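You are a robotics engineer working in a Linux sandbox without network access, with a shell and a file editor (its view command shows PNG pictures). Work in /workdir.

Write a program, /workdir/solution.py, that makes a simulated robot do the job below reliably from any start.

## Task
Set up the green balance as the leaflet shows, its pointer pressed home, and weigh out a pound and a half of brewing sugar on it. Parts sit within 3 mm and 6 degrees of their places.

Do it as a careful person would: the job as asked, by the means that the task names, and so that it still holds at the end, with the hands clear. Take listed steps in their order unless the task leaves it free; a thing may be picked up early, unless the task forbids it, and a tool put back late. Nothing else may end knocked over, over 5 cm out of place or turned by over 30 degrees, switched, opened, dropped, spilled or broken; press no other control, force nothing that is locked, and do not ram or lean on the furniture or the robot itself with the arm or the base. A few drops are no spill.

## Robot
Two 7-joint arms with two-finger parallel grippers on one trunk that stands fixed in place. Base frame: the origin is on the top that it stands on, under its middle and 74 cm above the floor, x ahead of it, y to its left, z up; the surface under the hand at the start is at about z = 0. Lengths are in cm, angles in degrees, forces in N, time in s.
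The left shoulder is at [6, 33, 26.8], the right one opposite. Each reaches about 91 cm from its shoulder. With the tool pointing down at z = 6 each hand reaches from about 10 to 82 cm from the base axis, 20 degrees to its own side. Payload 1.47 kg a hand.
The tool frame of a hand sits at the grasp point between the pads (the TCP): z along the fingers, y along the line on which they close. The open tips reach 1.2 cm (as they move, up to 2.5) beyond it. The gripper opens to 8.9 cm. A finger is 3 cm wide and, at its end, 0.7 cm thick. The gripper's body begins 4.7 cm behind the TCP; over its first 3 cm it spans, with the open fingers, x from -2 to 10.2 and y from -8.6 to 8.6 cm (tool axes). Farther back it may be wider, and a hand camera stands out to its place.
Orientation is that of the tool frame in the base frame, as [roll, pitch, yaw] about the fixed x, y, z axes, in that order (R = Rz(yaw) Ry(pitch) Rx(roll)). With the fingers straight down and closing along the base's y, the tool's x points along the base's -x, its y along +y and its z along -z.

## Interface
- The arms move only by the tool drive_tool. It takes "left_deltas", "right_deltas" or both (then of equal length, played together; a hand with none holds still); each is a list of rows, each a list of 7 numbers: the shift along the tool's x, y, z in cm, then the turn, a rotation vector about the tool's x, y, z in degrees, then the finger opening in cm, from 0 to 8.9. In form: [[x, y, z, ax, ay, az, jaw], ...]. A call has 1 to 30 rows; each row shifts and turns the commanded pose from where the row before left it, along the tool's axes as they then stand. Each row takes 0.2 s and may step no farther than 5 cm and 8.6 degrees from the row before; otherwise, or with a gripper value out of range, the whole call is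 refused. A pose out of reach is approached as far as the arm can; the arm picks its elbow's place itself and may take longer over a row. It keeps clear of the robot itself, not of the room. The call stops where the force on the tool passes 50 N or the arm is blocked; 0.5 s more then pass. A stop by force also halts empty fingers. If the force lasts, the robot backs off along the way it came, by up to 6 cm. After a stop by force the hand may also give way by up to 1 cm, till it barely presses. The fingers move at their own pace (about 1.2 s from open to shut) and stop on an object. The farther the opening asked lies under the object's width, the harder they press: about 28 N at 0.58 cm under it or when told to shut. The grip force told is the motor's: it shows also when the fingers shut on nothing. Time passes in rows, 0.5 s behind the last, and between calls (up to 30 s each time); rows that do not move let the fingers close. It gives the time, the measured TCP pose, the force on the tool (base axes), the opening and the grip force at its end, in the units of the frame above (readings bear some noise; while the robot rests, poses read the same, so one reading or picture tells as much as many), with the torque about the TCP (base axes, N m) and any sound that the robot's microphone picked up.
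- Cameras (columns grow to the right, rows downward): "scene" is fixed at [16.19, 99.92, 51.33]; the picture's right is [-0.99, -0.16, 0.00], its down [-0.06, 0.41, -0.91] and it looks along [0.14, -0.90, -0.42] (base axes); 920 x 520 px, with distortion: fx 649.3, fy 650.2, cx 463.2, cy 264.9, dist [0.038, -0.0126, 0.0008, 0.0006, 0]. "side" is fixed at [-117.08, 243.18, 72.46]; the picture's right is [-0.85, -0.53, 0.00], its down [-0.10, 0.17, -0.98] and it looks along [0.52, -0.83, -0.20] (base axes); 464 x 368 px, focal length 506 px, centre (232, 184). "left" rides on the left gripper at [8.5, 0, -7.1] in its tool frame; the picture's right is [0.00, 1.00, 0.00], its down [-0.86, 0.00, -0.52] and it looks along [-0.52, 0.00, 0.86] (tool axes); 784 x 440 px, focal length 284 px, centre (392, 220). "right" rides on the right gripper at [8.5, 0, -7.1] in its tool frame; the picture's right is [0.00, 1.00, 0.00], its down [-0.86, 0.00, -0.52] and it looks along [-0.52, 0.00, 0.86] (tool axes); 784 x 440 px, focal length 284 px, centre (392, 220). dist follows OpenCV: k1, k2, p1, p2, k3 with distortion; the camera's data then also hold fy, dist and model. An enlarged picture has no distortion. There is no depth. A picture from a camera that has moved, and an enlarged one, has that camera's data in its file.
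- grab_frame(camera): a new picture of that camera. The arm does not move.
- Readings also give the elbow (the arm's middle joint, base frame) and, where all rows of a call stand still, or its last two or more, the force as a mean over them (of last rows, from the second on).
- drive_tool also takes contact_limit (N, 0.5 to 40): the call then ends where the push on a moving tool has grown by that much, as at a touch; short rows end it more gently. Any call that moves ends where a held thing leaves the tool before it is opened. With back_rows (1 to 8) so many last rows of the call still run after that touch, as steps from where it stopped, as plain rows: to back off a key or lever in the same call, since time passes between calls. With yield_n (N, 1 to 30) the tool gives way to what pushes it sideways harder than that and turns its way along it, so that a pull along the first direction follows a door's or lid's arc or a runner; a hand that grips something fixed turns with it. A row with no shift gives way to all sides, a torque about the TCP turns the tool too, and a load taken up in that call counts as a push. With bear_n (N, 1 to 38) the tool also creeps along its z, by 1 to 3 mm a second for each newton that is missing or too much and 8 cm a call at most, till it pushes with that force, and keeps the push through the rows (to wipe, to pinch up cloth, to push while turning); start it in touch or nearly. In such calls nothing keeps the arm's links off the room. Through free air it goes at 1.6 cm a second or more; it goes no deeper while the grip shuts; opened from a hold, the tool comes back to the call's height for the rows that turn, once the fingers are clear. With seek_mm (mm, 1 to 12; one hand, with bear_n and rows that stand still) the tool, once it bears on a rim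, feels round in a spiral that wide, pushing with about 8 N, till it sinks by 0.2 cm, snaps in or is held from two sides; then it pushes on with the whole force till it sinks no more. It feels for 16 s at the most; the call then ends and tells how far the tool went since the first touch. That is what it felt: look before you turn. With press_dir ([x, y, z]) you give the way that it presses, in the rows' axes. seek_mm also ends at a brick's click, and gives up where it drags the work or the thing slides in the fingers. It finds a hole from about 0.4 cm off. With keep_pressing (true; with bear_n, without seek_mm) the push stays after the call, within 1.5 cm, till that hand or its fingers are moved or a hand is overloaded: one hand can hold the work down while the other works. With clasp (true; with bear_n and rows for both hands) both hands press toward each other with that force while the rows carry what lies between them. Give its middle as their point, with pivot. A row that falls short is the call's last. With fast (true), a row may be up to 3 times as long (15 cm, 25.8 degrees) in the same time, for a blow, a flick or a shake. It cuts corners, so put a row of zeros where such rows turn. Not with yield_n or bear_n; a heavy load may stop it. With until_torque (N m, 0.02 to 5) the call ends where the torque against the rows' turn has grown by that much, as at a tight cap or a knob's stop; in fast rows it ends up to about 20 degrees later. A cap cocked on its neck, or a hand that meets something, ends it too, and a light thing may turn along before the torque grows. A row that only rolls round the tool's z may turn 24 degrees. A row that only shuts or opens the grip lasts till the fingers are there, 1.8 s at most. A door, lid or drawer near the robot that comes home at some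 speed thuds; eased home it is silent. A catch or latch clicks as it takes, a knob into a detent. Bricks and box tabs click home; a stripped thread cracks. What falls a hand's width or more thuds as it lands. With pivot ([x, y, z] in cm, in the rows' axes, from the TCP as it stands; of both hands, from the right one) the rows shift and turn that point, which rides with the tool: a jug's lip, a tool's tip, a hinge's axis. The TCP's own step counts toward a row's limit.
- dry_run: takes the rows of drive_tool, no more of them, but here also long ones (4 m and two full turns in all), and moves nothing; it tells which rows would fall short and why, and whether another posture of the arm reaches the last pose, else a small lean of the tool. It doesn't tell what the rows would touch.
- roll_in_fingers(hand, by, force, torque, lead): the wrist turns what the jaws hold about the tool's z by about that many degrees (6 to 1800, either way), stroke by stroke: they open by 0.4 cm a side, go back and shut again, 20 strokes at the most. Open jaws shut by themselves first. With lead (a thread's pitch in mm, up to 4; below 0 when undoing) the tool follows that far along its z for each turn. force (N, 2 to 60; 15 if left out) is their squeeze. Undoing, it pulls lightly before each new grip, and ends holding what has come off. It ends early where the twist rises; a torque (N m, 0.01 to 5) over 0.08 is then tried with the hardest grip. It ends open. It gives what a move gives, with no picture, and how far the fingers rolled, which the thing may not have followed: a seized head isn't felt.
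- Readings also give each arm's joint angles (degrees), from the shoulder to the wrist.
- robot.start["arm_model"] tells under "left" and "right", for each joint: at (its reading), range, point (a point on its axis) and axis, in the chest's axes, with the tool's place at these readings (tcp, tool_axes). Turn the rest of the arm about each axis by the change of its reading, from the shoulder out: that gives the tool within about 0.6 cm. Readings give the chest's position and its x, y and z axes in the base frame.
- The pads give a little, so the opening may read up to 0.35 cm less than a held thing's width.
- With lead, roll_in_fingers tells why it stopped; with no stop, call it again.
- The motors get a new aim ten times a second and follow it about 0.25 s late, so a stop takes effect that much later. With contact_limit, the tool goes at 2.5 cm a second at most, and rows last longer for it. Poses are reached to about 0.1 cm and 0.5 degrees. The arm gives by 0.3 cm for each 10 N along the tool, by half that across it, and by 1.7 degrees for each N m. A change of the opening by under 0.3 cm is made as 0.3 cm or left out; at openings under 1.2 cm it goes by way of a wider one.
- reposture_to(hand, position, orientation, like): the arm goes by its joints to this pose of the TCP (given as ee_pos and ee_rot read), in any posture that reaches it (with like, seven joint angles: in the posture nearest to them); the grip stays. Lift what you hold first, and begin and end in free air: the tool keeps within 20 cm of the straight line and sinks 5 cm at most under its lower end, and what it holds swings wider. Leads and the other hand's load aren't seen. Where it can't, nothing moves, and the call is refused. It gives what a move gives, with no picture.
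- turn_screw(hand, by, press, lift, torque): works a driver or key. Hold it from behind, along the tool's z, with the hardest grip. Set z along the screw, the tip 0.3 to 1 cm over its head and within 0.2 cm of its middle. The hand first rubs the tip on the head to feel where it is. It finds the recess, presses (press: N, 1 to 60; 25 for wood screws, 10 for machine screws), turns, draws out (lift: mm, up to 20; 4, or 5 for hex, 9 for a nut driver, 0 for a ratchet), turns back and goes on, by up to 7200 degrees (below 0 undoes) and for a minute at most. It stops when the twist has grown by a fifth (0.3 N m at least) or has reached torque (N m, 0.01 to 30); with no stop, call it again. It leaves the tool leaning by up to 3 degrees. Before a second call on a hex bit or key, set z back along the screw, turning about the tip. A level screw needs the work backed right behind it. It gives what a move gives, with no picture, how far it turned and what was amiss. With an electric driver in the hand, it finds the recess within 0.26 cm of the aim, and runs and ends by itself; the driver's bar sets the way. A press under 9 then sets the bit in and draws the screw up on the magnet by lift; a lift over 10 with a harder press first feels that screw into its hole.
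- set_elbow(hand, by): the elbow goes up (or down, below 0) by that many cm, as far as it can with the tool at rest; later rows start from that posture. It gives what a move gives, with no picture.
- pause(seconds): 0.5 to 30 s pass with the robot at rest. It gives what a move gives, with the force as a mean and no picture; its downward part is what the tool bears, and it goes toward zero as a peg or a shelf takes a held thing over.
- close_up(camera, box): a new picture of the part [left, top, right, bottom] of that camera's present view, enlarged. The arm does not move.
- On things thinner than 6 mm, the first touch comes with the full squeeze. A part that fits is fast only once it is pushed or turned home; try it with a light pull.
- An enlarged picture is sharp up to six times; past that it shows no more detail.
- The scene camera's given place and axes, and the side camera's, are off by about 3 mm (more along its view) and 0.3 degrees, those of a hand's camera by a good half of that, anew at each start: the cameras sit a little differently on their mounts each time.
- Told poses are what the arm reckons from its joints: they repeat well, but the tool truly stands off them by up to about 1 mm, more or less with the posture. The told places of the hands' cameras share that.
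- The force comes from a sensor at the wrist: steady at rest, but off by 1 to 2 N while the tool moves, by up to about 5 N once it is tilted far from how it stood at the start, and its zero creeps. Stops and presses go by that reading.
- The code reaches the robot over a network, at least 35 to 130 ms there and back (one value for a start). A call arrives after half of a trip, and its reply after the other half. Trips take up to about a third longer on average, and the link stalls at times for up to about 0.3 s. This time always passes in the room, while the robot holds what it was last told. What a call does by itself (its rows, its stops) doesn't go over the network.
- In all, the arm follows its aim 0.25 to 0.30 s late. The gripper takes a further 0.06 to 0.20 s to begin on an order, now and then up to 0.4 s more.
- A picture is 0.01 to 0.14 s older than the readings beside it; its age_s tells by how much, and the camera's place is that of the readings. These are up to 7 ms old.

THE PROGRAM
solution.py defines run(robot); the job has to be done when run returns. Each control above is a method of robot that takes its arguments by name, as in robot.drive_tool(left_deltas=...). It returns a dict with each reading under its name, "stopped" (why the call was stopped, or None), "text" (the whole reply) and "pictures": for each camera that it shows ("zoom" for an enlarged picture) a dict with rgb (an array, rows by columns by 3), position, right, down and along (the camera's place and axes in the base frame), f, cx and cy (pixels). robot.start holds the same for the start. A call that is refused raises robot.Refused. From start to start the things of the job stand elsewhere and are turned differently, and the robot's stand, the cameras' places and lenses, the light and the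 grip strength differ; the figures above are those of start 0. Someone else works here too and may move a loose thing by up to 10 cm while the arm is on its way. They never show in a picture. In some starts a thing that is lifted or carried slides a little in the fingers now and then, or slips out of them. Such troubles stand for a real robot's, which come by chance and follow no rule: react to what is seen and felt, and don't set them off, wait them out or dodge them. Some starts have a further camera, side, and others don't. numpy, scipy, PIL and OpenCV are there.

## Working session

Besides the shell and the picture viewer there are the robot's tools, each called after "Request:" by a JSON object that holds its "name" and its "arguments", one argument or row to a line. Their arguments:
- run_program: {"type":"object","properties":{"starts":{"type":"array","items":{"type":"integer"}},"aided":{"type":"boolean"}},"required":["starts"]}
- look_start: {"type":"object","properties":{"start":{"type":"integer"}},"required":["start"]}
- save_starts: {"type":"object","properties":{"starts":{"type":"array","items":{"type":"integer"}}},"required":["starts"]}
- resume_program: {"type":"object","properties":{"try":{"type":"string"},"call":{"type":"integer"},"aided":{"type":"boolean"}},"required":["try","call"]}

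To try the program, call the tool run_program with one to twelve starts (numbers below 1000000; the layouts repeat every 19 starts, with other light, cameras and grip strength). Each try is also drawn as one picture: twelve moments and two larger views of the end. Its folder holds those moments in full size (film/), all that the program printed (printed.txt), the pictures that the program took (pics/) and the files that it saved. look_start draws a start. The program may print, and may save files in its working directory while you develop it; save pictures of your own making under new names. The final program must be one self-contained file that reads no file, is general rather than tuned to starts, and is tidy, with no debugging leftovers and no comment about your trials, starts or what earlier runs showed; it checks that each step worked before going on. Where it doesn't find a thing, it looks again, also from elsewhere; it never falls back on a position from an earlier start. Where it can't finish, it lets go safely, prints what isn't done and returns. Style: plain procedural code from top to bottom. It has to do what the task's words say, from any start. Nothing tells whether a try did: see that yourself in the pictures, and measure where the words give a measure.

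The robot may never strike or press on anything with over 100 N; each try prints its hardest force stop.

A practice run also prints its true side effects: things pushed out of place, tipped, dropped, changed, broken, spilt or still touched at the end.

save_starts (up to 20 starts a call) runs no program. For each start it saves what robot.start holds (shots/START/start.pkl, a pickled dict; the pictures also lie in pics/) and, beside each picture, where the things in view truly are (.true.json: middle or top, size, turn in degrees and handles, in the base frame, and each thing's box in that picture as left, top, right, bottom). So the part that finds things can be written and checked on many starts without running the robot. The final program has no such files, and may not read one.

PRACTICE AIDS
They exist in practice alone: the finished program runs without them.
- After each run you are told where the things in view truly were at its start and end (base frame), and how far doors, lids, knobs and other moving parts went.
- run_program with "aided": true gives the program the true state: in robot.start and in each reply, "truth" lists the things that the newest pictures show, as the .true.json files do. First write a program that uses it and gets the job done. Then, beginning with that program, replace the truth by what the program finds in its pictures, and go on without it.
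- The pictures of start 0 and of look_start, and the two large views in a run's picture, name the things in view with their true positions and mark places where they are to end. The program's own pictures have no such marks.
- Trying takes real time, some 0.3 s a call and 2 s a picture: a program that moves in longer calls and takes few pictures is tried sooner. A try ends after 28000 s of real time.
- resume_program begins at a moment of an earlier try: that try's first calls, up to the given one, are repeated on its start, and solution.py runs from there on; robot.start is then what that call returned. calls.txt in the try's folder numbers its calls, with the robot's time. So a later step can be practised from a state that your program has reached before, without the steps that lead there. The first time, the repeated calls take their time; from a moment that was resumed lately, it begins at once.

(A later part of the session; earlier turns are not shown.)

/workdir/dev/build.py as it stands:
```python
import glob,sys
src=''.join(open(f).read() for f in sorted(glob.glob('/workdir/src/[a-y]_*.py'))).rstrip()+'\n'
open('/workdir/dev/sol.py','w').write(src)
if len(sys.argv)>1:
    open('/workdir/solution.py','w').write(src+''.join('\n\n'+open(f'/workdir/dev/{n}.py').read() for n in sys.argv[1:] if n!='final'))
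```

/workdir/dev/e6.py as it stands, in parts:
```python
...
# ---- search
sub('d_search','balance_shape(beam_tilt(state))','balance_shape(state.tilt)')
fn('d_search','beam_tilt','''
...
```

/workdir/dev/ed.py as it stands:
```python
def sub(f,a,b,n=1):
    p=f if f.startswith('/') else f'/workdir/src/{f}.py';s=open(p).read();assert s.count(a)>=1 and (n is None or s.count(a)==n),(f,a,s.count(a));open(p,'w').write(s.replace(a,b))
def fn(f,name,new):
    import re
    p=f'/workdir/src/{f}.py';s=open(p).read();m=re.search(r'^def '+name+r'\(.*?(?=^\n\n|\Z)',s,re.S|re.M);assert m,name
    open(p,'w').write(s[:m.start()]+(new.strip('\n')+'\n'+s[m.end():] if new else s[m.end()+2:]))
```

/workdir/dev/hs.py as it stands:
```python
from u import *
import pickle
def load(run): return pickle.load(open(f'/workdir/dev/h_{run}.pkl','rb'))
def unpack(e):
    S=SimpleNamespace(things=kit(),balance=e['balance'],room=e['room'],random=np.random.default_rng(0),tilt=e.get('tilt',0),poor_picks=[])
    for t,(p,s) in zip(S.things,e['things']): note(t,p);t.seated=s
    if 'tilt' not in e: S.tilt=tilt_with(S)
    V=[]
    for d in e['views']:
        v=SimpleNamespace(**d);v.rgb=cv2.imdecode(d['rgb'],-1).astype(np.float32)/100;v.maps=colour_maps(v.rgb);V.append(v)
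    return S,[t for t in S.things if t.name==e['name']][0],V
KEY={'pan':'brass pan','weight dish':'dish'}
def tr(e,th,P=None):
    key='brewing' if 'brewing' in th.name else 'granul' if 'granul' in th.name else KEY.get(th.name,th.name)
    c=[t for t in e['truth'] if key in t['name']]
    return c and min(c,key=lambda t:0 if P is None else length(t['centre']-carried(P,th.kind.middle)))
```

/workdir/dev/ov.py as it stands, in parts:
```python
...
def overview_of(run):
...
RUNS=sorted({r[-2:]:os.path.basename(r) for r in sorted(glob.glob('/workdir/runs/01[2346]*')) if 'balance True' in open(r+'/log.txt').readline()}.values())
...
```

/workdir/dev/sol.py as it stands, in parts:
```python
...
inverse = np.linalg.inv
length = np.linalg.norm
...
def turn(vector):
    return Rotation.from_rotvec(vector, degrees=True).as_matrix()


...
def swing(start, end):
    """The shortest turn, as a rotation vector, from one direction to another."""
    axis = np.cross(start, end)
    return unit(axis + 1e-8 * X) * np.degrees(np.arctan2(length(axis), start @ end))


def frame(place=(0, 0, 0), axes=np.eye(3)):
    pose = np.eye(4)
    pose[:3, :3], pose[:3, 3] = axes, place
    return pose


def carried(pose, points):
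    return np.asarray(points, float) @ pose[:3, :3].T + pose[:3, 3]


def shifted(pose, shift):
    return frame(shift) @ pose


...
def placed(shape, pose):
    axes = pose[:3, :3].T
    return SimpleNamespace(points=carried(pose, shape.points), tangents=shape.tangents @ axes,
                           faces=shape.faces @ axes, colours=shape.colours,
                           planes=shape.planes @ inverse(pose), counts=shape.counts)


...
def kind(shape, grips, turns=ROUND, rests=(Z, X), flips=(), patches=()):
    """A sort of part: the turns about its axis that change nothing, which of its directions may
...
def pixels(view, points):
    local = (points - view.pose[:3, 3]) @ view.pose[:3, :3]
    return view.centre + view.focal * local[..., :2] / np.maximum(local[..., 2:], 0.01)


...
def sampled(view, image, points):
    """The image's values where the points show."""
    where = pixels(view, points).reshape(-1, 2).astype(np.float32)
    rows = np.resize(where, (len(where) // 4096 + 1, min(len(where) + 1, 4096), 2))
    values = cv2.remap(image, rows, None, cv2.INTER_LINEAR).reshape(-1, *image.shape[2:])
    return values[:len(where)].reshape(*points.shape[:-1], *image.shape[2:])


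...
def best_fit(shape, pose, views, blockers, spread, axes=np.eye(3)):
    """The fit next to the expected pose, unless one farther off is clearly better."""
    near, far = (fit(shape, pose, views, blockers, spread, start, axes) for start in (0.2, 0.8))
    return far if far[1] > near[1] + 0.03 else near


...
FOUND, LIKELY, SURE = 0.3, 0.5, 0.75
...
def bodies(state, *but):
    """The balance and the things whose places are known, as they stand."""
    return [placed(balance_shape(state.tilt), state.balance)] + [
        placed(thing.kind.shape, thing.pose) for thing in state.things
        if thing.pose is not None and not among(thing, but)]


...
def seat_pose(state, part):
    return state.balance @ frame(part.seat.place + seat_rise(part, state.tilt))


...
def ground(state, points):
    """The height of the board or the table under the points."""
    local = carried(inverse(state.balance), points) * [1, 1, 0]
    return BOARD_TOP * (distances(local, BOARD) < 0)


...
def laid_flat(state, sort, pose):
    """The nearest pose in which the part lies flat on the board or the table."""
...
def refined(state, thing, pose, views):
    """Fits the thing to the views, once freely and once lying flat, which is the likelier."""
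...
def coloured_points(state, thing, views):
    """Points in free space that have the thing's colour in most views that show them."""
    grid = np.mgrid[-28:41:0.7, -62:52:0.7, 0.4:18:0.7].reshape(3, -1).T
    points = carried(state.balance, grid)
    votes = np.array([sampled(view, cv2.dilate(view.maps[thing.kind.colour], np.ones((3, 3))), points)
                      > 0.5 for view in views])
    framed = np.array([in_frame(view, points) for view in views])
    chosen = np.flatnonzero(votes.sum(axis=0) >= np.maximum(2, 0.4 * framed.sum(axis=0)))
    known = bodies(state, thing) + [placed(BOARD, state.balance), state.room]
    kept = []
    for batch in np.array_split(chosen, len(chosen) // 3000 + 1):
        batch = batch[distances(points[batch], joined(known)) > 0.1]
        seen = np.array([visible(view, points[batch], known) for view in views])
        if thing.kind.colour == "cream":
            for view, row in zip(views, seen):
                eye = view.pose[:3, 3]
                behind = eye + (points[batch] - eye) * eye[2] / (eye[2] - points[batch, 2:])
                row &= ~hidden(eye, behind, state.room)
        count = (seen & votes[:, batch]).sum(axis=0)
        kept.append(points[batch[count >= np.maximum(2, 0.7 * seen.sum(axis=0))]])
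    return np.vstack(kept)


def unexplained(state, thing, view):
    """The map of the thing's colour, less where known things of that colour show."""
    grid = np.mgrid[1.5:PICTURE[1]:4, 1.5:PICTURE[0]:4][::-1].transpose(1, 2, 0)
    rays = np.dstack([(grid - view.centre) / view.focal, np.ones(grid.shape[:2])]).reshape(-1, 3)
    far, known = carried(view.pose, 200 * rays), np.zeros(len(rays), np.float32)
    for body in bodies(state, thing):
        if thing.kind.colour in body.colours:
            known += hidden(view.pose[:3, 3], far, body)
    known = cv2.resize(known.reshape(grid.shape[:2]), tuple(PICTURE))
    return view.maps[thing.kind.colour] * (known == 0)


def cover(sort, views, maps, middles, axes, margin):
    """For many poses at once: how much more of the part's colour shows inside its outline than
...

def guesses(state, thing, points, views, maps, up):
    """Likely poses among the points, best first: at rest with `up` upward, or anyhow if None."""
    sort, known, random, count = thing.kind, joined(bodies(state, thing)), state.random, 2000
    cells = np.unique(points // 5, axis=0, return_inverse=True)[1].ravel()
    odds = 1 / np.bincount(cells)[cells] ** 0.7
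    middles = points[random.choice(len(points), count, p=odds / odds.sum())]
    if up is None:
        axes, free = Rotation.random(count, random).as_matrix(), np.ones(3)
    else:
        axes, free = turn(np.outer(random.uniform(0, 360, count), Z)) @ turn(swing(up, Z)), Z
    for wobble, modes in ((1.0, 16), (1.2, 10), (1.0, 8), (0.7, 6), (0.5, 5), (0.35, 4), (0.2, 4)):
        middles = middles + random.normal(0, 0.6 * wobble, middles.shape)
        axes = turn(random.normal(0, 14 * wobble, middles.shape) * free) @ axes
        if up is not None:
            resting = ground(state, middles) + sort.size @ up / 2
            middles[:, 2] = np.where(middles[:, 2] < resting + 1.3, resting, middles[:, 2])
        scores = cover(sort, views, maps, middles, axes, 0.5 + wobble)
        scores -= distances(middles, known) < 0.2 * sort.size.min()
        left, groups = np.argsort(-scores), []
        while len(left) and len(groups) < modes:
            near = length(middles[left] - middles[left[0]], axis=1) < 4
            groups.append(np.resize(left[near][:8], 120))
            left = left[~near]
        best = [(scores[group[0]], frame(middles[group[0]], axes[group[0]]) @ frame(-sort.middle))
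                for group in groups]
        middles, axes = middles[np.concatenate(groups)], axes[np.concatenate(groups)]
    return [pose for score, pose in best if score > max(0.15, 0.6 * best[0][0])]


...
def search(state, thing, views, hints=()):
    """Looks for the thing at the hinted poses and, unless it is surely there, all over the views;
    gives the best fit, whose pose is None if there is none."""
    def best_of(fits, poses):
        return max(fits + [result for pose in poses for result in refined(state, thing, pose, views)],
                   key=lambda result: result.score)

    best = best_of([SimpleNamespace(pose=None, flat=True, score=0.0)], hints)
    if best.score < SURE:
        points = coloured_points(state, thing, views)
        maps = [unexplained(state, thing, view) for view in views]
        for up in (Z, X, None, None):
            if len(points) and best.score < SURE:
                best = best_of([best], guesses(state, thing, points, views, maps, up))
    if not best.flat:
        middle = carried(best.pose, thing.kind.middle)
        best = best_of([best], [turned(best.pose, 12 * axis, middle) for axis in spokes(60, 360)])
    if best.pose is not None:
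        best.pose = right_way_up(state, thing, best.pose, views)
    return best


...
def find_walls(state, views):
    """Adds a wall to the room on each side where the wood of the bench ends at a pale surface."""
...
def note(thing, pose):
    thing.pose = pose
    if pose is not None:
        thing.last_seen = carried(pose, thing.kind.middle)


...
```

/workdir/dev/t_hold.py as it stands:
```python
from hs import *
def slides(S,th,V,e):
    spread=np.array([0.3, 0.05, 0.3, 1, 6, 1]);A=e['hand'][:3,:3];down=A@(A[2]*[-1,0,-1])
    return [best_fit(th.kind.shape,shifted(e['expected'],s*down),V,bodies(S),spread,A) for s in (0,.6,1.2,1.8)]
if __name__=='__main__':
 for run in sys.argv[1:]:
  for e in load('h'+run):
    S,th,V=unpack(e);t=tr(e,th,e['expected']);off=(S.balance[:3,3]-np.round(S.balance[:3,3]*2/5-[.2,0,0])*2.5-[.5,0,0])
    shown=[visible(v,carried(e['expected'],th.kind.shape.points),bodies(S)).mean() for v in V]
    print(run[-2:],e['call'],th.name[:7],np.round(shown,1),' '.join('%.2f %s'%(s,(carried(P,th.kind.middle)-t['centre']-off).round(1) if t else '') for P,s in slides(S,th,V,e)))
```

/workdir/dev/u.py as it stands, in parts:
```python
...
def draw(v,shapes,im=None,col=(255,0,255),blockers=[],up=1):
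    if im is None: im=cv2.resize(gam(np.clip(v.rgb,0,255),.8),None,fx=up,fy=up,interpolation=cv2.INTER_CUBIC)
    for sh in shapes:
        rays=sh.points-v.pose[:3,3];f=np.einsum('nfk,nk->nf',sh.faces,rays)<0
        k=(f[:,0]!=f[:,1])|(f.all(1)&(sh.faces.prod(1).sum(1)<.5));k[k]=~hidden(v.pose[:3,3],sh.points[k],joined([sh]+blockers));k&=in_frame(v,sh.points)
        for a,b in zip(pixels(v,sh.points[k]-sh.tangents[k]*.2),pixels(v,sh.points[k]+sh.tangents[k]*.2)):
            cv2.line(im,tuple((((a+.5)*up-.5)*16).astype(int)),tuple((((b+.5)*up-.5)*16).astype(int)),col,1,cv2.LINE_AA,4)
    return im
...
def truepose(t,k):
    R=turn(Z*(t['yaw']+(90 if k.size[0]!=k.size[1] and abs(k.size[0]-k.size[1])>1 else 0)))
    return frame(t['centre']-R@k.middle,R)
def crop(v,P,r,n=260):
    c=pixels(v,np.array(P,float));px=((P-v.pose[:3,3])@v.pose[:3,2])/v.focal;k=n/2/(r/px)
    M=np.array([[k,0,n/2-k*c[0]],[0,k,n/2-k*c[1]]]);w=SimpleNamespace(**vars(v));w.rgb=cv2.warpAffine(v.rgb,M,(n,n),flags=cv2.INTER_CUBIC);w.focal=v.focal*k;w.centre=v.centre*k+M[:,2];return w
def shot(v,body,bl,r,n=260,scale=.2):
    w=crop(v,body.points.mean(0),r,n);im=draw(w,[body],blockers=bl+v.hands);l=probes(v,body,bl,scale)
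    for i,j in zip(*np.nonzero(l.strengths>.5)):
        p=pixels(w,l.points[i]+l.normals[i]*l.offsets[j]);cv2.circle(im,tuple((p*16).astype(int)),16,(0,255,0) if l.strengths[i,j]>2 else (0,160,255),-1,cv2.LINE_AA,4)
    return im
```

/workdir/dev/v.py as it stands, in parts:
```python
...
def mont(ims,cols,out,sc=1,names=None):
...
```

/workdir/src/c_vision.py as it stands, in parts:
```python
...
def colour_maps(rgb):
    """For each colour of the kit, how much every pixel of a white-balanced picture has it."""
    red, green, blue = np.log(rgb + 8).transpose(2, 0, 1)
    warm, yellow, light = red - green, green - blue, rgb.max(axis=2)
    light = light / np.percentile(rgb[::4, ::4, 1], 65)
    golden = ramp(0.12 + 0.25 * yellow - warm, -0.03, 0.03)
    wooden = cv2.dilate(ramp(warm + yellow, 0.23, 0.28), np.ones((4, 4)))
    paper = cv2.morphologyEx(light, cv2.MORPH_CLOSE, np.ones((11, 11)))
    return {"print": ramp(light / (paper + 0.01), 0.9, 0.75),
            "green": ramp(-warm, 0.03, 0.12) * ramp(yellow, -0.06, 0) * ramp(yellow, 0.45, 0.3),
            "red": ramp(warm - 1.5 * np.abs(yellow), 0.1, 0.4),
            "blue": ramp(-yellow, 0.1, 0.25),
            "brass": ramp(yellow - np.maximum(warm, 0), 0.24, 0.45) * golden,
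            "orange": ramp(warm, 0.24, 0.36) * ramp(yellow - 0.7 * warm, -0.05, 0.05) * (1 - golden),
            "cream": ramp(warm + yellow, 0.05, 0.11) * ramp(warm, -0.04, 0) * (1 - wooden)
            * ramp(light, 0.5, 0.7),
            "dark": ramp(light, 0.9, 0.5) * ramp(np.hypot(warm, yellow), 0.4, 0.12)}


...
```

View /workdir/pics/m1.png

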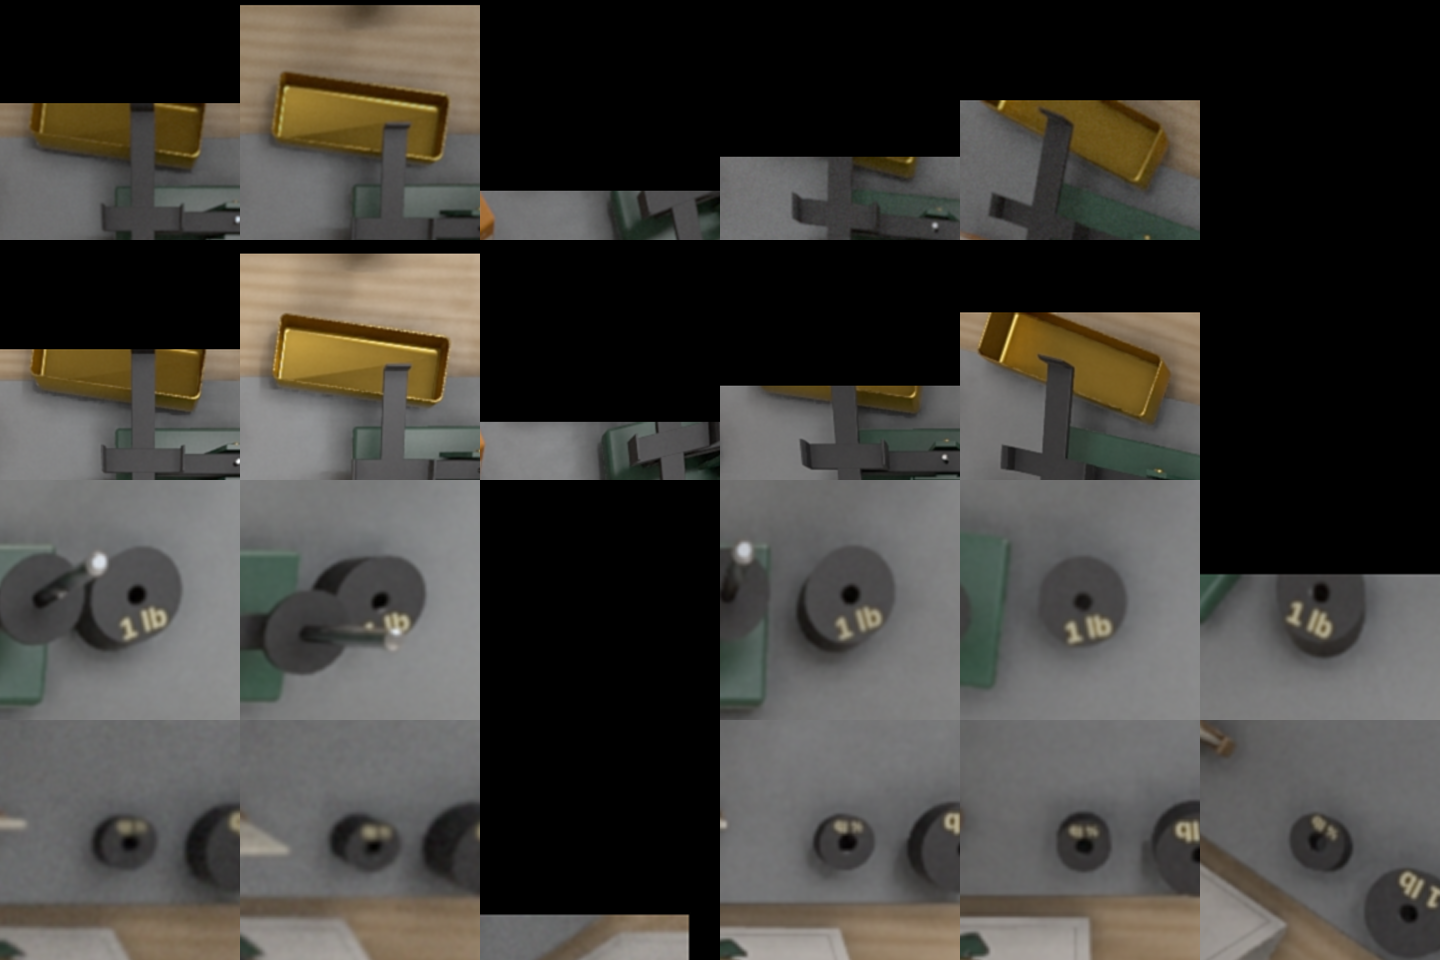

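```bash
cd /workdir/dev && cat > /tmp/t.py <<'EOF'
import sys;sys.path.insert(0,'/workdir/dev')
from ov import *
from hs import tr
ims=[]
for run,i in (('014_start56',4),('014_start54',9)):
    S,V,T=overview_of(run);find_walls(S,V);th=S.things[i];q=tr({'truth':T},th)
    for t in sorted(S.things,key=lambda t:-t.kind.size.prod()):
        if t is th: break
        note(t,search(S,t,V).pose)
    pickle.dump([t.pose for t in S.things],open(f'/tmp/{run}.pkl','wb'))
    P=laid_flat(S,th.kind,truepose(q,th.kind));r=refined(S,th,P,V);print([x.score for x in r]);P=r[1].pose;m=carried(P,th.kind.middle)
    pts=coloured_points(S,th,V);maps=[unexplained(S,th,v) for v in V]
    print('near',(length(pts-m,axis=1)<3).sum(),len(pts),len(np.unique(pts//5,axis=0)),[cover(th.kind,V,maps,m[None],P[None,:3,:3],g).round(2) for g in (1.5,1,.7)])
    for k in range(5):
        g=guesses(S,th,pts,V,maps,Z);print([(carried(inverse(S.balance)@p,th.kind.middle).round().tolist(),float(cover(th.kind,V,maps,carried(p,th.kind.middle)[None],p[None,:3,:3],.7).round(2)[0])) for p in g])
    for v in V[3:5]:
        im=draw(v,[])
        for p in pixels(v,pts): cv2.circle(im,tuple(p.astype(int).clip(-9,2000).tolist()),0,(255,0,0))
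        ims.append(im)
mont(ims,2,'m1.png',.9)
EOF
python /tmp/t.py
```

```text
[np.float64(0.5560018165940924), np.float64(0.7292637814946475)]
near 253 11719 291 [array([0.36]), array([0.31]), array([0.26])]
[([-4.0, 34.0, 2.0], 0.64), ([-7.0, -11.0, 7.0], 0.52), ([16.0, 19.0, 2.0], 0.48), ([-8.0, -10.0, 2.0], 0.47)]
[([-4.0, 34.0, 2.0], 0.64), ([-7.0, -11.0, 7.0], 0.51), ([16.0, 19.0, 2.0], 0.47), ([-1.0, 16.0, 4.0], 0.47)]
[([-4.0, 34.0, 2.0], 0.64), ([-7.0, -11.0, 7.0], 0.52), ([1.0, -16.0, 4.0], 0.49), ([-1.0, 16.0, 4.0], 0.47)]
[([-4.0, 34.0, 2.0], 0.64), ([-7.0, -11.0, 7.0], 0.51), ([1.0, -16.0, 2.0], 0.48), ([16.0, 19.0, 2.0], 0.47)]
[([-4.0, 34.0, 2.0], 0.6), ([-7.0, -11.0, 7.0], 0.51), ([1.0, -16.0, 4.0], 0.49), ([-1.0, 16.0, 4.0], 0.47)]
[np.float64(0.7573853736354741), np.float64(0.977421685249828)]
near 183 11470 284 [array([0.48]), array([0.41]), array([0.35])]
[([2.0, -16.0, 2.0], 0.51), ([-5.0, -11.0, 8.0], 0.48), ([26.0, -12.0, 4.0], 0.48), ([0.0, -11.0, 10.0], 0.45)]
[([0.0, 11.0, 8.0], 0.51), ([2.0, -16.0, 2.0], 0.51), ([-6.0, -10.0, 9.0], 0.44), ([-2.0, -37.0, 2.0], 0.44)]
[([0.0, 9.0, 10.0], 0.5), ([2.0, -16.0, 2.0], 0.5), ([-5.0, -11.0, 8.0], 0.48), ([-2.0, -16.0, 2.0], 0.44)]
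[([0.0, 9.0, 10.0], 0.51), ([2.0, -16.0, 2.0], 0.5), ([-0.0, -12.0, 10.0], 0.49), ([-3.0, -16.0, 2.0], 0.45)]
[([1.0, 10.0, 9.0], 0.51), ([2.0, -16.0, 2.0], 0.5), ([-5.0, -10.0, 9.0], 0.45), ([16.0, 19.0, 2.0], 0.42)]
```

View /workdir/pics/m1.png

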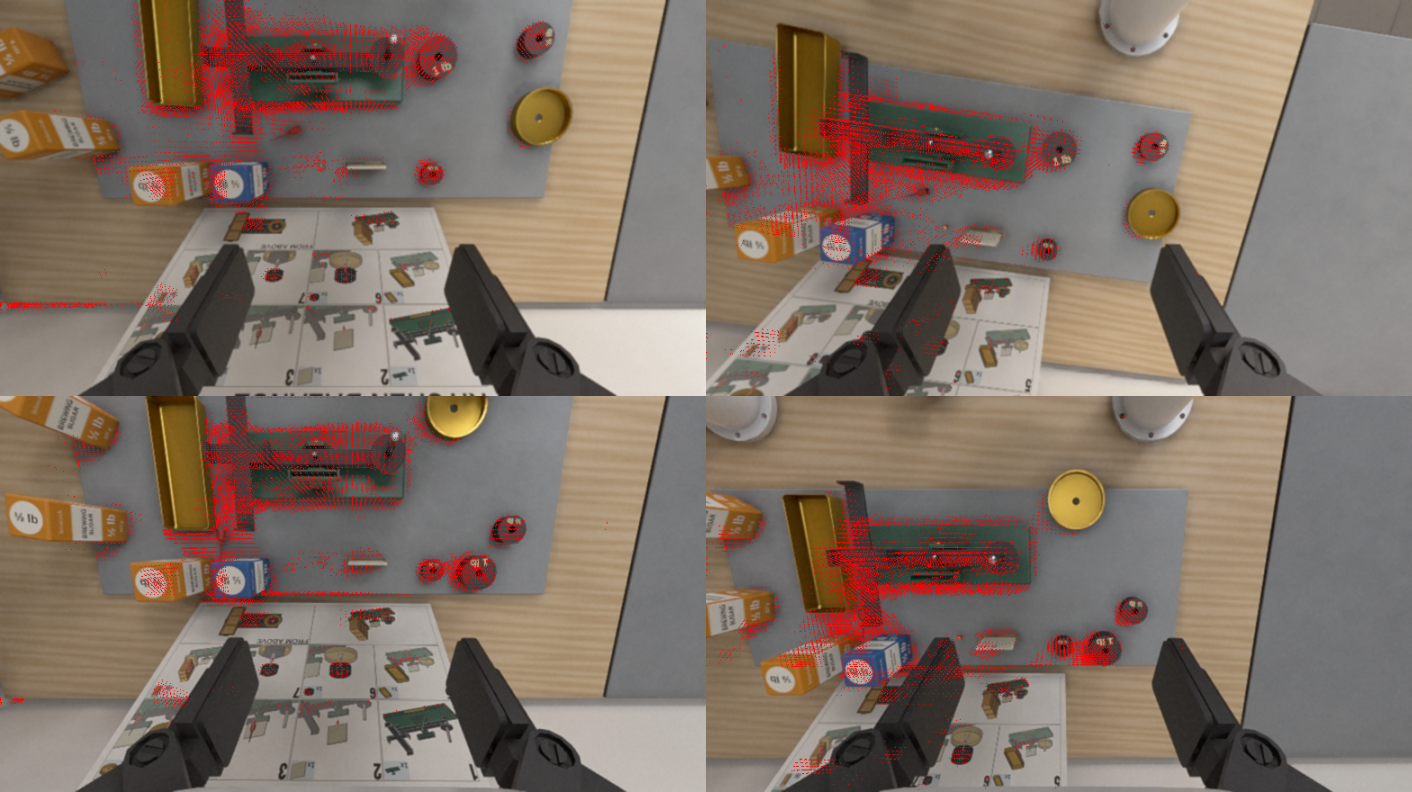

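```bash
cd /workdir/dev && cat > t_dark.py <<'EOF'
# is the true weight among the guesses?
from ov import *
KEY={'pan':'brass pan','weight dish':'dish'}
def trueposes(S,T):
    T=list(T);off=S.balance[:3,3]-np.array([t for t in T if t['name']=='balance beam'][0]['centre'])*[1,1,0];out={}
    for th in S.things:
        key='brewing' if 'brewing' in th.name else 'granul' if 'granul' in th.name else KEY.get(th.name,th.name)
        c=[t for t in T if key in t['name']]
        if c:
            t=c[0];T.remove(t);k=th.kind
            if t['tilt']>60: R=turn(Z*(t['yaw']-90*(key=='pointer')))@turn(Y*90);P=frame(t['centre']-R@k.middle,R)
            else: P=truepose(t,k)
            out[th.name]=shifted(P,off)
    return out
if __name__=='__main__':
  for run in RUNS[int(sys.argv[1])::2]:
    S,V,T=overview_of(run);find_walls(S,V);TP=trueposes(S,T);s=run[-2:]
    for th in sorted(S.things,key=lambda t:-t.kind.size.prod()):
        if th.kind.colour=='dark' and th.name in TP:
            pts=coloured_points(S,th,V);maps=[unexplained(S,th,v) for v in V];m=carried(TP[th.name],th.kind.middle);s+=' | '
            low=pts[pts[:,2]<ground(S,pts)+th.kind.size[2]]
            for P,gr in ((pts,False),(low,True),(low,True)):
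                g=guesses(S,th,P,V,maps,Z,gr);d=[length(carried(p,th.kind.middle)-m) for p in g]
                s+=' %d/%d'%(np.argmin(d),len(d)) if min(d,default=9)<1.2 else ' MISS'
        note(th,TP.get(th.name))
    print(s,flush=True)
EOF
cat > e_tmp.py <<'EOF'
from ed import *
sub('d_search','''def guesses(state, thing, points, views, maps, up):
    """Likely poses among the points, best first: at rest with `up` upward, or anyhow if None."""''','''def guesses(state, thing, points, views, maps, up, grounded):
    """Likely poses among the points, best first: with `up` upward, or anyhow if that is None, and
    if `grounded` only those at rest on the board or the table."""''')
sub('d_search','''((1.0, 16), (1.2, 10), (1.0, 8), (0.7, 6), (0.5, 5), (0.35, 4), (0.2, 4))''','''((1.0, 24), (1.2, 16), (1.0, 12), (0.7, 9), (0.5, 8), (0.35, 7), (0.2, 7))''')
sub('d_search','''        if up is not None:
            resting = ground(state, middles) + sort.size @ up / 2
            middles[:, 2] = np.where(middles[:, 2] < resting + 1.3, resting, middles[:, 2])
''','''        if grounded:
            middles[:, 2] = ground(state, middles) + sort.size @ up / 2
''')
sub('d_search','''0.6 * best[0][0]''','''0.45 * best[0][0]''')
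sub('d_search','''        for up in (Z, X, None, None):
            if len(points) and best.score < SURE:
                best = best_of([best], guesses(state, thing, points, views, maps, up))''','''        for stance in ((Z, True), (X, True), (Z, False), (X, False), (None, False), (None, False)):
            if len(points) and best.score < SURE:
                best = best_of([best], guesses(state, thing, points, views, maps, *stance))''')
EOF
python e_tmp.py; python build.py; export OMP_NUM_THREADS=1 OPENBLAS_NUM_THREADS=1; (timeout 570 python t_dark.py 0 > /tmp/a.txt 2>&1 & sleep 2; timeout 570 python t_dark.py 1 > /tmp/b.txt 2>&1; wait; cat /tmp/a.txt /tmp/b.txt | cut -c1-150)
```

```text
39 |  0/7 0/5 0/5 |  0/7 0/7 0/7 |  0/6 0/7 0/7
50 |  0/7 0/7 0/7 |  0/7 0/6 0/4 |  0/7 0/7 0/7
55 |  1/7 1/6 1/7 |  0/7 0/6 0/6 |  0/7 0/7 0/7
53 |  1/7 1/7 1/7 |  0/7 0/5 0/5 |  0/7 0/7 0/7
56 |  MISS 4/7 4/7 |  0/7 0/7 0/7 |  0/7 0/7 0/7
71 |  0/7 1/7 1/7 |  0/7 0/4 0/4 |  3/7 0/7 0/7
76 |  0/7 0/5 0/5 |  0/6 0/6 0/6 |  0/7 0/7 0/7
79 |  0/7 0/6 0/6 |  0/7 0/5 0/4 |  0/7 0/7 0/7
81 |  1/7 1/7 1/7 |  0/7 0/5 0/4 |  3/7 0/7 1/7
83 |  0/7 0/6 0/6 |  0/7 0/5 0/5 |  0/7 0/7 0/7
85 |  0/7 0/7 0/7 |  0/6 0/7 0/7 |  0/6 0/7 0/7
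88 |  0/7 0/7 0/7 |  0/7 0/7 0/7 |  1/7 0/7 0/7
91 |  1/6 0/7 1/7 |  0/7 0/5 0/5 |  0/7 0/7 0/7
45 |  0/6 1/7 0/7 |  0/7 0/5 0/4 |  0/7 0/7 0/7
52 |  0/7 0/7 0/7 |  0/7 0/4 0/4 |  0/7 0/7 0/7
57 |  0/7 0/5 0/5 |  0/7 0/3 0/3 |  0/7 0/7 0/7
54 |  2/7 1/7 2/7 |  0/7 0/7 0/7 |  MISS 4/7 4/7
58 |  0/7 0/7 0/6 |  0/7 0/7 0/7 |  0/7 0/7 0/7
72 |  1/7 1/7 1/7 |  0/7 0/7 0/7 |  0/7 0/7 1/7
78 |  2/7 MISS MISS |  0/7 0/7 0/7 |  1/7 0/7 0/7
80 |  0/7 0/6 0/6 |  0/7 0/7 0/7 |  0/7 0/7 0/7
82 |  MISS MISS MISS |  0/6 0/7 0/7 |  6/7 1/7 2/7
84 |  2/7 1/7 1/7 |  0/7 0/7 0/7 |  MISS 3/7 1/7
86 |  0/7 0/7 0/7 |  0/7 0/7 0/7 |  0/7 0/7 0/7
89 |  MISS MISS MISS |  0/7 0/6 0/7 |  0/7 0/7 0/7
```

```bash
cd /workdir/dev && cat > /tmp/t.py <<'EOF'
import sys;sys.path.insert(0,'/workdir/dev')
from t_dark import *
ims=[]
for run in ('016_start78','016_start82'):
    S,V,T=overview_of(run);th=S.things[4];TP=trueposes(S,T);m=carried(TP[th.name],th.kind.middle)
    for v in V: ims.append(draw(crop(v,m,8,200),[]))
    for v in V:
        w=SimpleNamespace(**vars(v));w.rgb=np.dstack([v.maps['dark']]+[unexplained(S,th,v)]*2)*255;ims.append(np.clip(crop(w,m,8,200).rgb,0,255).astype(np.uint8))
mont(ims,6,'m1.png')
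EOF
python /tmp/t.py
```

```text
(no output)
```

View /workdir/pics/m1.png

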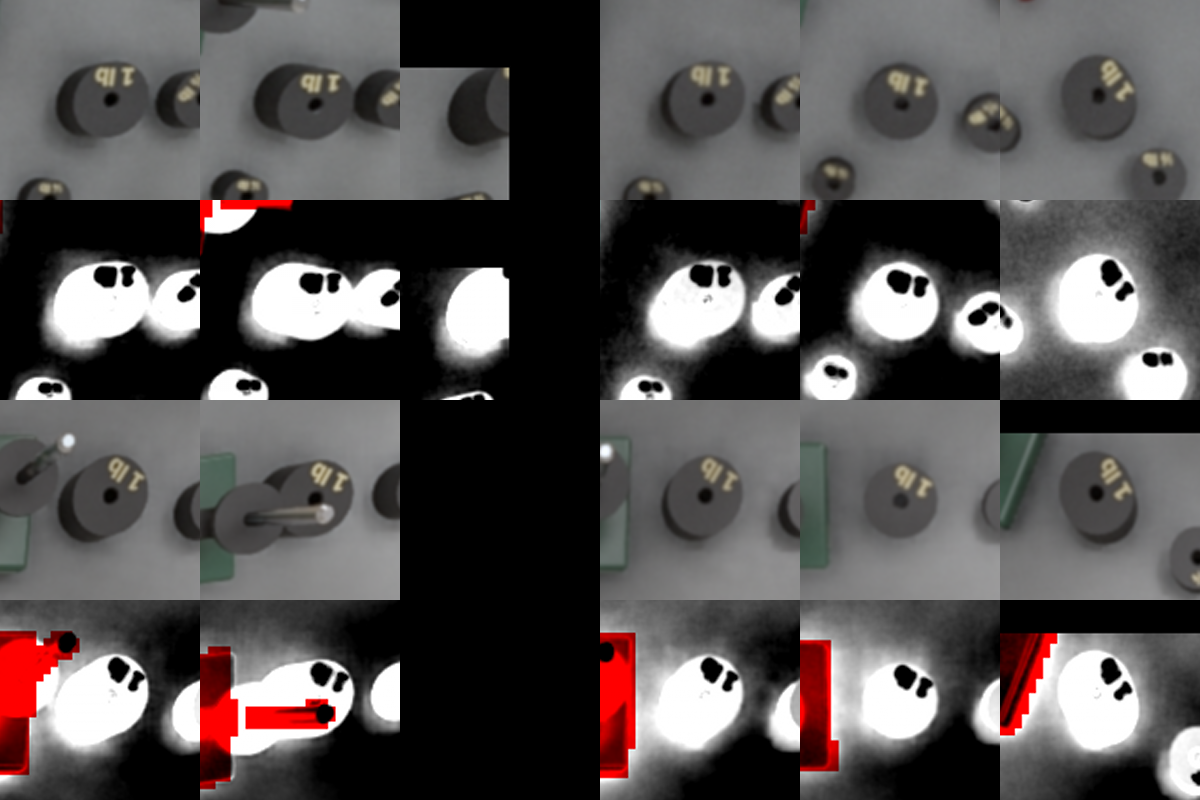

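```bash
cd /workdir/dev && cat > e_tmp.py <<'EOF'
from ed import *
sub('d_search','200 * rays','80 * rays')
sub('/workdir/dev/t_dark.py','''for P,gr in ((pts,False),(low,True),(low,True)):''','''for P,gr in ((pts,True),(pts,True)):''')
sub('/workdir/dev/t_dark.py','''        note(th,TP.get''','''            s+=' %.2f'%max(r.score for r in refined(S,th,TP[th.name],V))
            if th.name[0]!='q': s+=' (%.2f)'%max(r.score for o in S.things if o.kind.colour=='dark' and o.kind.size[0]<th.kind.size[0] for r in refined(S,th,TP[o.name],V))
        note(th,TP.get''')
EOF
python e_tmp.py; python build.py; export OMP_NUM_THREADS=1 OPENBLAS_NUM_THREADS=1; (timeout 280 python t_dark.py 0 > /tmp/a.txt 2>&1 & sleep 2; timeout 280 python t_dark.py 1 > /tmp/b.txt 2>&1; wait; cat /tmp/a.txt /tmp/b.txt > /tmp/c1.txt); sed -i 's/"dark": ramp(light, 0.9, 0.5)/"dark": ramp(light, 0.95, 0.3)/' ../src/c_vision.py; python build.py;  (timeout 280 python t_dark.py 0 > /tmp/a.txt 2>&1 & sleep 2; timeout 280 python t_dark.py 1 > /tmp/b.txt 2>&1; wait; cat /tmp/a.txt /tmp/b.txt > /tmp/c2.txt); paste /tmp/c1.txt /tmp/c2.txt | sed 's#/[0-9]##g' | tr -s ' '
```

```text
39 | 0 0 0.85 (0.00) | 0 0 0.97 (0.41) | 0 0 1.11	39 | 0 0 0.87 (0.00) | 0 0 0.98 (0.00) | 0 0 1.10
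50 | 0 0 0.97 (0.42) | 0 0 1.05 (0.41) | 0 0 1.07	50 | 0 0 1.07 (0.00) | 0 0 1.09 (0.00) | 0 0 1.10
55 | 1 1 0.85 (0.00) | 0 0 0.93 (0.00) | 0 0 0.99	55 | 1 1 0.94 (0.00) | 0 0 0.98 (0.00) | 0 0 1.05
53 | 1 1 0.99 (0.45) | 0 0 1.08 (0.42) | 0 0 1.08	53 | 0 0 1.03 (0.44) | 0 0 1.10 (0.00) | 0 0 1.13
56 | 3 3 0.73 (0.00) | 0 0 0.91 (0.00) | 0 0 0.96	56 | 3 1 0.88 (0.00) | 0 0 1.00 (0.00) | 0 0 1.01
71 | 0 1 0.97 (0.22) | 0 0 0.68 (0.00) | 1 1 0.97	71 | 1 1 1.04 (0.21) | 0 0 0.69 (0.00) | 0 0 1.04
76 | 0 0 1.00 (0.00) | 0 0 0.53 (0.42) | 0 0 1.05	76 | 0 0 1.05 (0.00) | 0 0 0.52 (0.41) | 0 0 1.07
79 | 0 0 1.01 (0.41) | 0 0 1.10 (0.00) | 0 0 1.09	79 | 0 0 1.07 (0.00) | 0 0 1.18 (0.00) | 0 0 1.11
81 | 1 1 0.96 (0.42) | 0 0 1.03 (0.00) | 1 1 1.09	81 | 1 1 1.05 (0.00) | 0 0 1.09 (0.00) | 0 0 1.10
83 | 0 0 1.02 (0.00) | 0 0 1.08 (0.44) | 0 0 1.12	83 | 0 0 1.10 (0.00) | 0 0 1.13 (0.00) | 0 0 1.16
85 | 0 0 0.86 (0.00) | 0 0 0.91 (0.00) | 0 0 0.99	85 | 0 0 0.91 (0.00) | 0 0 0.95 (0.00) | 0 0 1.05
88 | 0 0 0.85 (0.00) | 0 0 0.98 (0.41) | 0 0 1.00	88 | 0 0 1.00 (0.00) | 0 0 1.05 (0.00) | 0 0 1.07
91 | 1 0 0.89 (0.00) | 0 0 1.06 (0.00) | 1 1 1.00	91 | 0 0 0.93 (0.35) | 0 0 1.06 (0.00) | 1 0 1.04
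45 | 1 1 1.00 (0.00) | 0 0 1.05 (0.41) | 0 0 1.00	45 | 0 0 1.08 (0.00) | 0 0 1.13 (0.00) | 0 0 1.04
52 | 0 0 0.99 (0.00) | 0 0 0.70 (0.00) | 0 0 1.08	52 | 1 1 1.07 (0.00) | 0 0 0.71 (0.00) | 0 0 1.11
57 | 0 0 1.03 (0.00) | 0 0 0.59 (0.44) | 0 0 1.07	57 | 0 0 1.10 (0.00) | 0 0 0.58 (0.41) | 0 0 1.12
54 | 1 1 0.88 (0.00) | 0 0 0.94 (0.00) | 4 4 0.97	54 | 1 1 0.97 (0.00) | 0 0 1.02 (0.00) | 1 1 1.03
58 | 0 0 0.79 (0.00) | 0 0 0.91 (0.41) | 0 0 0.97	58 | 0 0 0.86 (0.00) | 0 0 0.94 (0.00) | 0 0 1.00
72 | 1 1 0.91 (0.45) | 0 0 0.97 (0.41) | 1 1 0.99	72 | 1 1 0.96 (0.42) | 0 0 1.02 (0.00) | 1 1 1.04
78 | MISS 1 0.78 (0.00) | 0 0 0.91 (0.00) | 0 0 0.97	78 | 1 1 0.89 (0.00) | 0 0 1.01 (0.00) | 0 0 1.02
80 | 0 0 1.04 (0.41) | 0 0 1.04 (0.42) | 0 0 1.06	80 | 0 0 1.16 (0.00) | 0 0 1.06 (0.00) | 0 0 1.11
82 | MISS 4 0.72 (0.42) | 0 0 0.95 (0.00) | 2 2 0.99	82 | 1 1 0.90 (0.00) | 0 0 0.99 (0.00) | 0 0 1.05
84 | 1 1 0.93 (0.00) | 0 0 0.97 (0.00) | 2 3 0.88	84 | 1 1 1.00 (0.00) | 0 0 1.00 (0.00) | 1 1 0.99
86 | 0 0 0.91 (0.44) | 0 0 0.97 (0.00) | 0 0 1.10	86 | 0 0 1.02 (0.42) | 0 0 1.03 (0.00) | 0 0 1.14
89 | 1 1 0.79 (0.43) | 0 0 1.09 (0.43) | 0 0 1.08	89 | 1 1 0.93 (0.00) | 0 0 1.14 (0.41) | 0 0 1.14
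```

```bash
cd /workdir/dev && cat > e_tmp.py <<'EOF'
from ed import *
sub('d_search','''    votes = np.array([sampled(view, cv2.dilate(view.maps[thing.kind.colour], np.ones((3, 3))), points)
                      > 0.5 for view in views])
''','''    maps = [cv2.dilate(view.maps[thing.kind.colour], np.ones((3, 3))) for view in views]
    votes = np.array([sampled(view, own, points) > 0.42 for view, own in zip(views, maps)])
''')
EOF
python e_tmp.py; python build.py; cat t_hard.py | cut -c1-250; cat > t_seat.py <<'EOF'
from hs import *
for run in sys.argv[1:]:
  s=run[-2:]
  for e in load('s'+run):
    S,th,V=unpack(e);seat=seat_pose(S,th)
    P,sup=best_fit(th.kind.shape,seat,V,bodies(S,th),(0.3, 0.3, 0.2, 3, 3, 6));d=carried(P,th.kind.middle)-carried(seat,th.kind.middle)
    if th.kind.colour in('dark','brass'): print(s,th.name[:8],'%.2f'%sup,d,'%.1f'%length(swing(P[:3,2],Z)))
EOF
python t_seat.py 012_start39 012_start50 012_start55 013_start53; python t_hold.py 016_start78 016_start81 016_start84 016_start89 014_start72 | cut -c1-170
```

```text
from hs import *
L=[];r0=sol.refined
def rf(*a):
    r=r0(*a);L.extend(r);return r
sol.refined=rf
C=pickle.load(open('hard.pkl','rb'));ok=0;t0=time.time();seed=int(sys.argv[1]);out=[]
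for i,(e,name,m) in enumerate(C):
    S,_,V=unpack(e);S.random=np.random.default_rng(seed);th=[t for t in S.things if t.name==name][0];P0=th.pose;th.pose=None;th.seated=False
    L.clear();P=search(S,th,V);sc=max([d.score for d in L],default=0)
    P=P.pose
    d=99 if P is None else length(carried(P,th.kind.middle)-m);ok+=d<.7
    if d>=.7: out.append('%d:%s d%.0f s%.2f/%.2f'%(i,name[:7],d,sc,-1 if P0 is None else max(r.score for r in r0(S,th,P0,V))))
print(ok,'of',len(C),'%.1fs each'%((time.time()-t0)/len(C)),' | '.join(out))
39 weight d 0.64 [ 0.01 -0.09  0.02] 0.4
39 pan 0.63 [-0.05 -0.11 -0.01] 2.8
39 one-poun 0.51 [-0.01  0.07  0.02] 0.5
39 half-pou 0.47 [ 0.07 -0.04  0.05] 0.5
50 weight d 0.73 [-0.04  0.06  0.07] 0.7
50 pan 0.63 [-0.08 -0.06  0.02] 1.1
50 one-poun 0.57 [ 0.02 -0.1   0.07] 0.2
50 half-pou 0.47 [-0.04 -0.1   0.09] 0.3
55 weight d 0.73 [-0.12 -0.01  0.07] 0.5
55 pan 0.61 [-0.1   0.01  0.08] 1.2
55 one-poun 0.61 [-0.   -0.03  0.08] 0.3
55 half-pou 0.47 [-0.03  0.05  0.05] 0.2
53 weight d 0.75 [-0.11 -0.03  0.02] 1.0
53 pan 0.63 [-0.04 -0.09 -0.02] 1.8
53 one-poun 0.61 [-0.02 -0.03  0.04] 0.5
53 half-pou 0.48 [0.07 0.07 0.  ] 0.7
78 100 scale p [1.  0.8] 0.79 [ 0.  -0.1  0.1] 0.78 [ 0.  -0.1  0.1] 0.62 [ 0.  -0.3 -0.9] 0.56 [ 0.  -0.1 -1.6]
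78 155 pointer [0.9 0.8] 0.80 [ 0.  -0.1  0.1] 0.79 [ 0.  -0.1  0.1] 0.80 [ 0.  -0.1  0.1] 0.80 [ 0.  -0.1  0.1]
78 216 pointer [0.7 0.7] 0.70 [ 0.  -0.1  0. ] 0.70 [ 0.  -0.1  0. ] 0.69 [ 0.  -0.1  0. ] 0.09 [ 0.  -0.1 -1.7]
78 296 weight  [0.8 0.9] 0.68 [-0.1 -0.3 -0. ] 0.68 [-0.1 -0.3 -0. ] 0.38 [-0.1 -0.5 -0.6] 0.39 [-0.1 -0.4 -0.7]
78 360 pan [0.  0.8] 0.43 [-0.  -0.1  0. ] 0.43 [-0.  -0.1 -0. ] 0.42 [-0.1 -0.1 -0. ] 0.42 [-0.1 -0.1 -0. ]
78 412 one-pou [1.  0.7] 0.76 [ 0.  -0.1  0. ] 0.76 [ 0.  -0.1  0. ] 0.76 [ 0.  -0.1  0. ] 0.76 [ 0.  -0.1  0. ]
78 462 half-po [1. 1.] 0.77 [-0.1 -0.1  0.1] 0.77 [-0.1 -0.1  0.1] 0.77 [-0.1 -0.1  0.1] 0.76 [-0.1 -0.1  0.1]
78 527 first p [0. 1.] 0.78 [0.1 0.  0.1] 0.78 [0.1 0.  0.1] 0.45 [ 0.  -0.  -0.6] 0.37 [-0.  -0.1 -1.8]
78 574 second  [0. 1.] 0.66 [-0.1 -0.1 -0. ] 0.67 [-0.1 -0.1 -0. ] 0.42 [-0.  -0.1 -0.6] 0.24 [-0.1 -0.1 -1.6]
78 621 third p [0. 1.] 0.56 [-0.1  0.  -0. ] 0.56 [-0.  0. -0.] 0.57 [-0.   0.  -0.1] 0.55 [-0.   0.  -0.1]
81 102 scale p [1.  0.7] 0.69 [ 0.  -0.   0.9] 0.79 [ 0.  -0.1  0.4] 0.83 [ 0.  0. -0.] 0.74 [ 0.   0.2 -0.7]
81 125 scale p [0.9 0.7] 0.65 [ 0.  -0.1  0.7] 0.70 [ 0.  -0.1  0.1] 0.72 [ 0.   0.1 -0.1] 0.57 [ 0.  -0.2 -1. ]
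81 226 scale p [1.  0.8] 0.90 [0.  0.  0.1] 0.90 [0. 0. 0.] 0.73 [ 0.  -0.3 -1. ] 0.62 [ 0.  -0.  -1.8]
81 365 pointer [0.4 0.4] 0.43 [-0.   0.   0.2] 0.43 [-0.   0.   0.1] 0.14 [ 0.1 -0.  -0.9] 0.13 [ 0.4 -0.2 -1.7]
81 449 weight  [0.8 0. ] 0.46 [0.1 0.1 0.1] 0.45 [0.1 0.2 0. ] 0.44 [ 0.1  0.2 -0. ] 0.43 [ 0.1  0.2 -0.1]
84 98 scale p [1.  0.5] 0.40 [-0.  -0.   1.3] 0.44 [-0.  -0.3  0.4] 0.48 [-0.  -0.   0.1] 0.48 [-0.   0.2 -0.1]
84 121 scale p [0.9 0.5] 0.36 [-0.  -0.4  1. ] 0.36 [-0.  -0.5  0.3] 0.34 [-0.  -0.3  0.1] 0.34 [-0.  -0.4 -0.7]
84 214 scale p [1.  0.5] 0.26 [-0. -0. -0.] 0.25 [-0.   0.  -0.6] 0.27 [ 0.  -0.  -1.3] 0.27 [ 0.  -0.  -1.8]
89 175 scale p [1.  0.7] 0.62 [ 0.  -0.1  0.1] 0.63 [ 0.   0.1 -0.1] 0.49 [ 0.  -0.1 -1.1] 0.41 [ 0.  -0.1 -1.7]
89 234 pointer [0.  0.9] 0.48 [-0.  -0.  -0.1] 0.48 [-0.2 -0.1 -0.3] 0.46 [-0.4 -0.1 -0.6] 0.37 [-0.7 -0.2 -1.1]
89 286 pointer [0.  0.8] 0.29 [0.1 0.  0.1] 0.31 [0. 0. 0.] 0.13 [-0.  0. -1.] 0.01 [-0.   0.  -1.8]
89 371 pointer [0. 1.] 0.47 [-0.2 -0.1 -0.1] 0.46 [-0.4 -0.1 -0.3] 0.41 [-0.6 -0.1 -0.7] 0.35 [-0.9 -0.1 -1.2]
89 418 pointer [0.  0.9] 0.34 [ 0.1 -0.   0.1] 0.34 [ 0.1 -0.   0. ] 0.22 [ 0.  -0.  -1.1] 0.05 [-0.1  0.  -2.1]
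89 496 weight  [0.8 0.9] 0.60 [-0.  -0.3  0. ] 0.59 [ 0.  -0.3  0. ] 0.58 [ 0.  -0.2  0. ] 0.58 [ 0.  -0.2  0. ]
89 587 pan [0.  0.8] 0.44 [ 0.3 -0.   0.1] 0.43 [ 0.3 -0.   0. ] 0.43 [ 0.3 -0.   0. ] 0.30 [ 0.9 -0.  -2.7]
89 644 one-pou [0.9 0.8] 0.82 [ 0.  -0.2  0. ] 0.82 [ 0.  -0.2  0. ] 0.82 [ 0.  -0.2  0. ] 0.83 [ 0.  -0.2  0. ]
89 702 half-po [0.9 0.8] 0.71 [ 0.1 -0.1 -0. ] 0.71 [ 0.1 -0.1 -0. ] 0.71 [ 0.1 -0.1 -0. ] 0.71 [ 0.1 -0.1 -0. ]
89 776 first p [0. 1.] 0.68 [-0.  -0.1 -0. ] 0.67 [-0. -0. -0.] 0.68 [-0. -0. -0.] 0.69 [-0. -0. -0.]
89 820 second  [0. 1.] 0.72 [-0.1 -0.  -0. ] 0.72 [-0.1 -0.  -0.1] 0.71 [-0.1 -0.  -0.1] 0.33 [ 0.1 -0.  -1.4]
89 866 third p [0. 1.] 0.70 [ 0.  -0.  -0.1] 0.70 [ 0.  -0.  -0.1] 0.70 [ 0.  -0.  -0.1] 0.25 [ 0.  -0.  -1.6]
72 101 scale p [1.  0.7] 0.50 [-0.  -0.3  0.5] 0.50 [-0. -0.  0.] 0.53 [-0.   0.1 -0.4] 0.40 [ 0.  -0.1 -1.1]
```

```bash
cd /workdir/dev && cat > /tmp/t.py <<'EOF'
import sys;sys.path.insert(0,'/workdir/dev')
from t_hold import *
ims=[]
for run,call in (('016_start84',214),('016_start84',121),('014_start72',101),('016_start89',175)):
    e=[e for e in load('h'+run) if e['call']==call][0];S,th,V=unpack(e);P=slides(S,th,V,e)[0][0]
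    for v in V: ims.append(shot(v,placed(th.kind.shape,P),bodies(S),5.5,300,.12))
    for v in V:
        w=SimpleNamespace(**vars(v));w.rgb=np.dstack([v.maps['cream']]*3)*255;ims.append(np.clip(crop(w,carried(P,th.kind.middle),5.5,300).rgb,0,255).astype(np.uint8))
        c=sampled(v,v.rgb,carried(P,[[0,0,1.],[0,-2,2],[0,2,2]]));l=np.log(c+8);print(call,c.round().tolist(),(l[:,0]-l[:,1]),(l[:,1]-l[:,2]),c.max(1)/np.percentile(v.rgb[...,1],65))
mont(ims,4,'m1.png')
EOF
python /tmp/t.py
```

```text
214 [[104.0, 93.0, 77.0], [70.0, 65.0, 55.0], [107.0, 93.0, 77.0]] [0.1  0.06 0.13] [0.17 0.15 0.18] [0.89 0.59 0.91]
214 [[120.0, 107.0, 86.0], [0.0, 0.0, 0.0], [118.0, 104.0, 85.0]] [0.11 0.   0.12] [0.2  0.   0.18] [1.12 0.   1.09]
121 [[127.0, 117.0, 100.0], [113.0, 101.0, 86.0], [27.0, 24.0, 19.0]] [0.07 0.11 0.09] [0.14 0.15 0.15] [0.98 0.88 0.21]
121 [[113.0, 99.0, 79.0], [117.0, 103.0, 82.0], [0.0, 0.0, 0.0]] [0.12 0.12 0.  ] [0.21 0.2  0.  ] [1.02 1.06 0.  ]
101 [[116.0, 105.0, 87.0], [44.0, 39.0, 32.0], [114.0, 102.0, 85.0]] [0.09 0.1  0.1 ] [0.17 0.15 0.18] [0.99 0.37 0.98]
101 [[108.0, 97.0, 80.0], [113.0, 102.0, 84.0], [109.0, 98.0, 80.0]] [0.1 0.1 0.1] [0.18 0.17 0.18] [1.06 1.11 1.07]
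175 [[144.0, 132.0, 109.0], [141.0, 128.0, 106.0], [103.0, 96.0, 81.0]] [0.09 0.08 0.07] [0.17 0.18 0.15] [0.88 0.86 0.63]
175 [[136.0, 124.0, 102.0], [135.0, 122.0, 102.0], [142.0, 129.0, 106.0]] [0.09 0.1  0.09] [0.18 0.17 0.18] [1.08 1.08 1.13]
```

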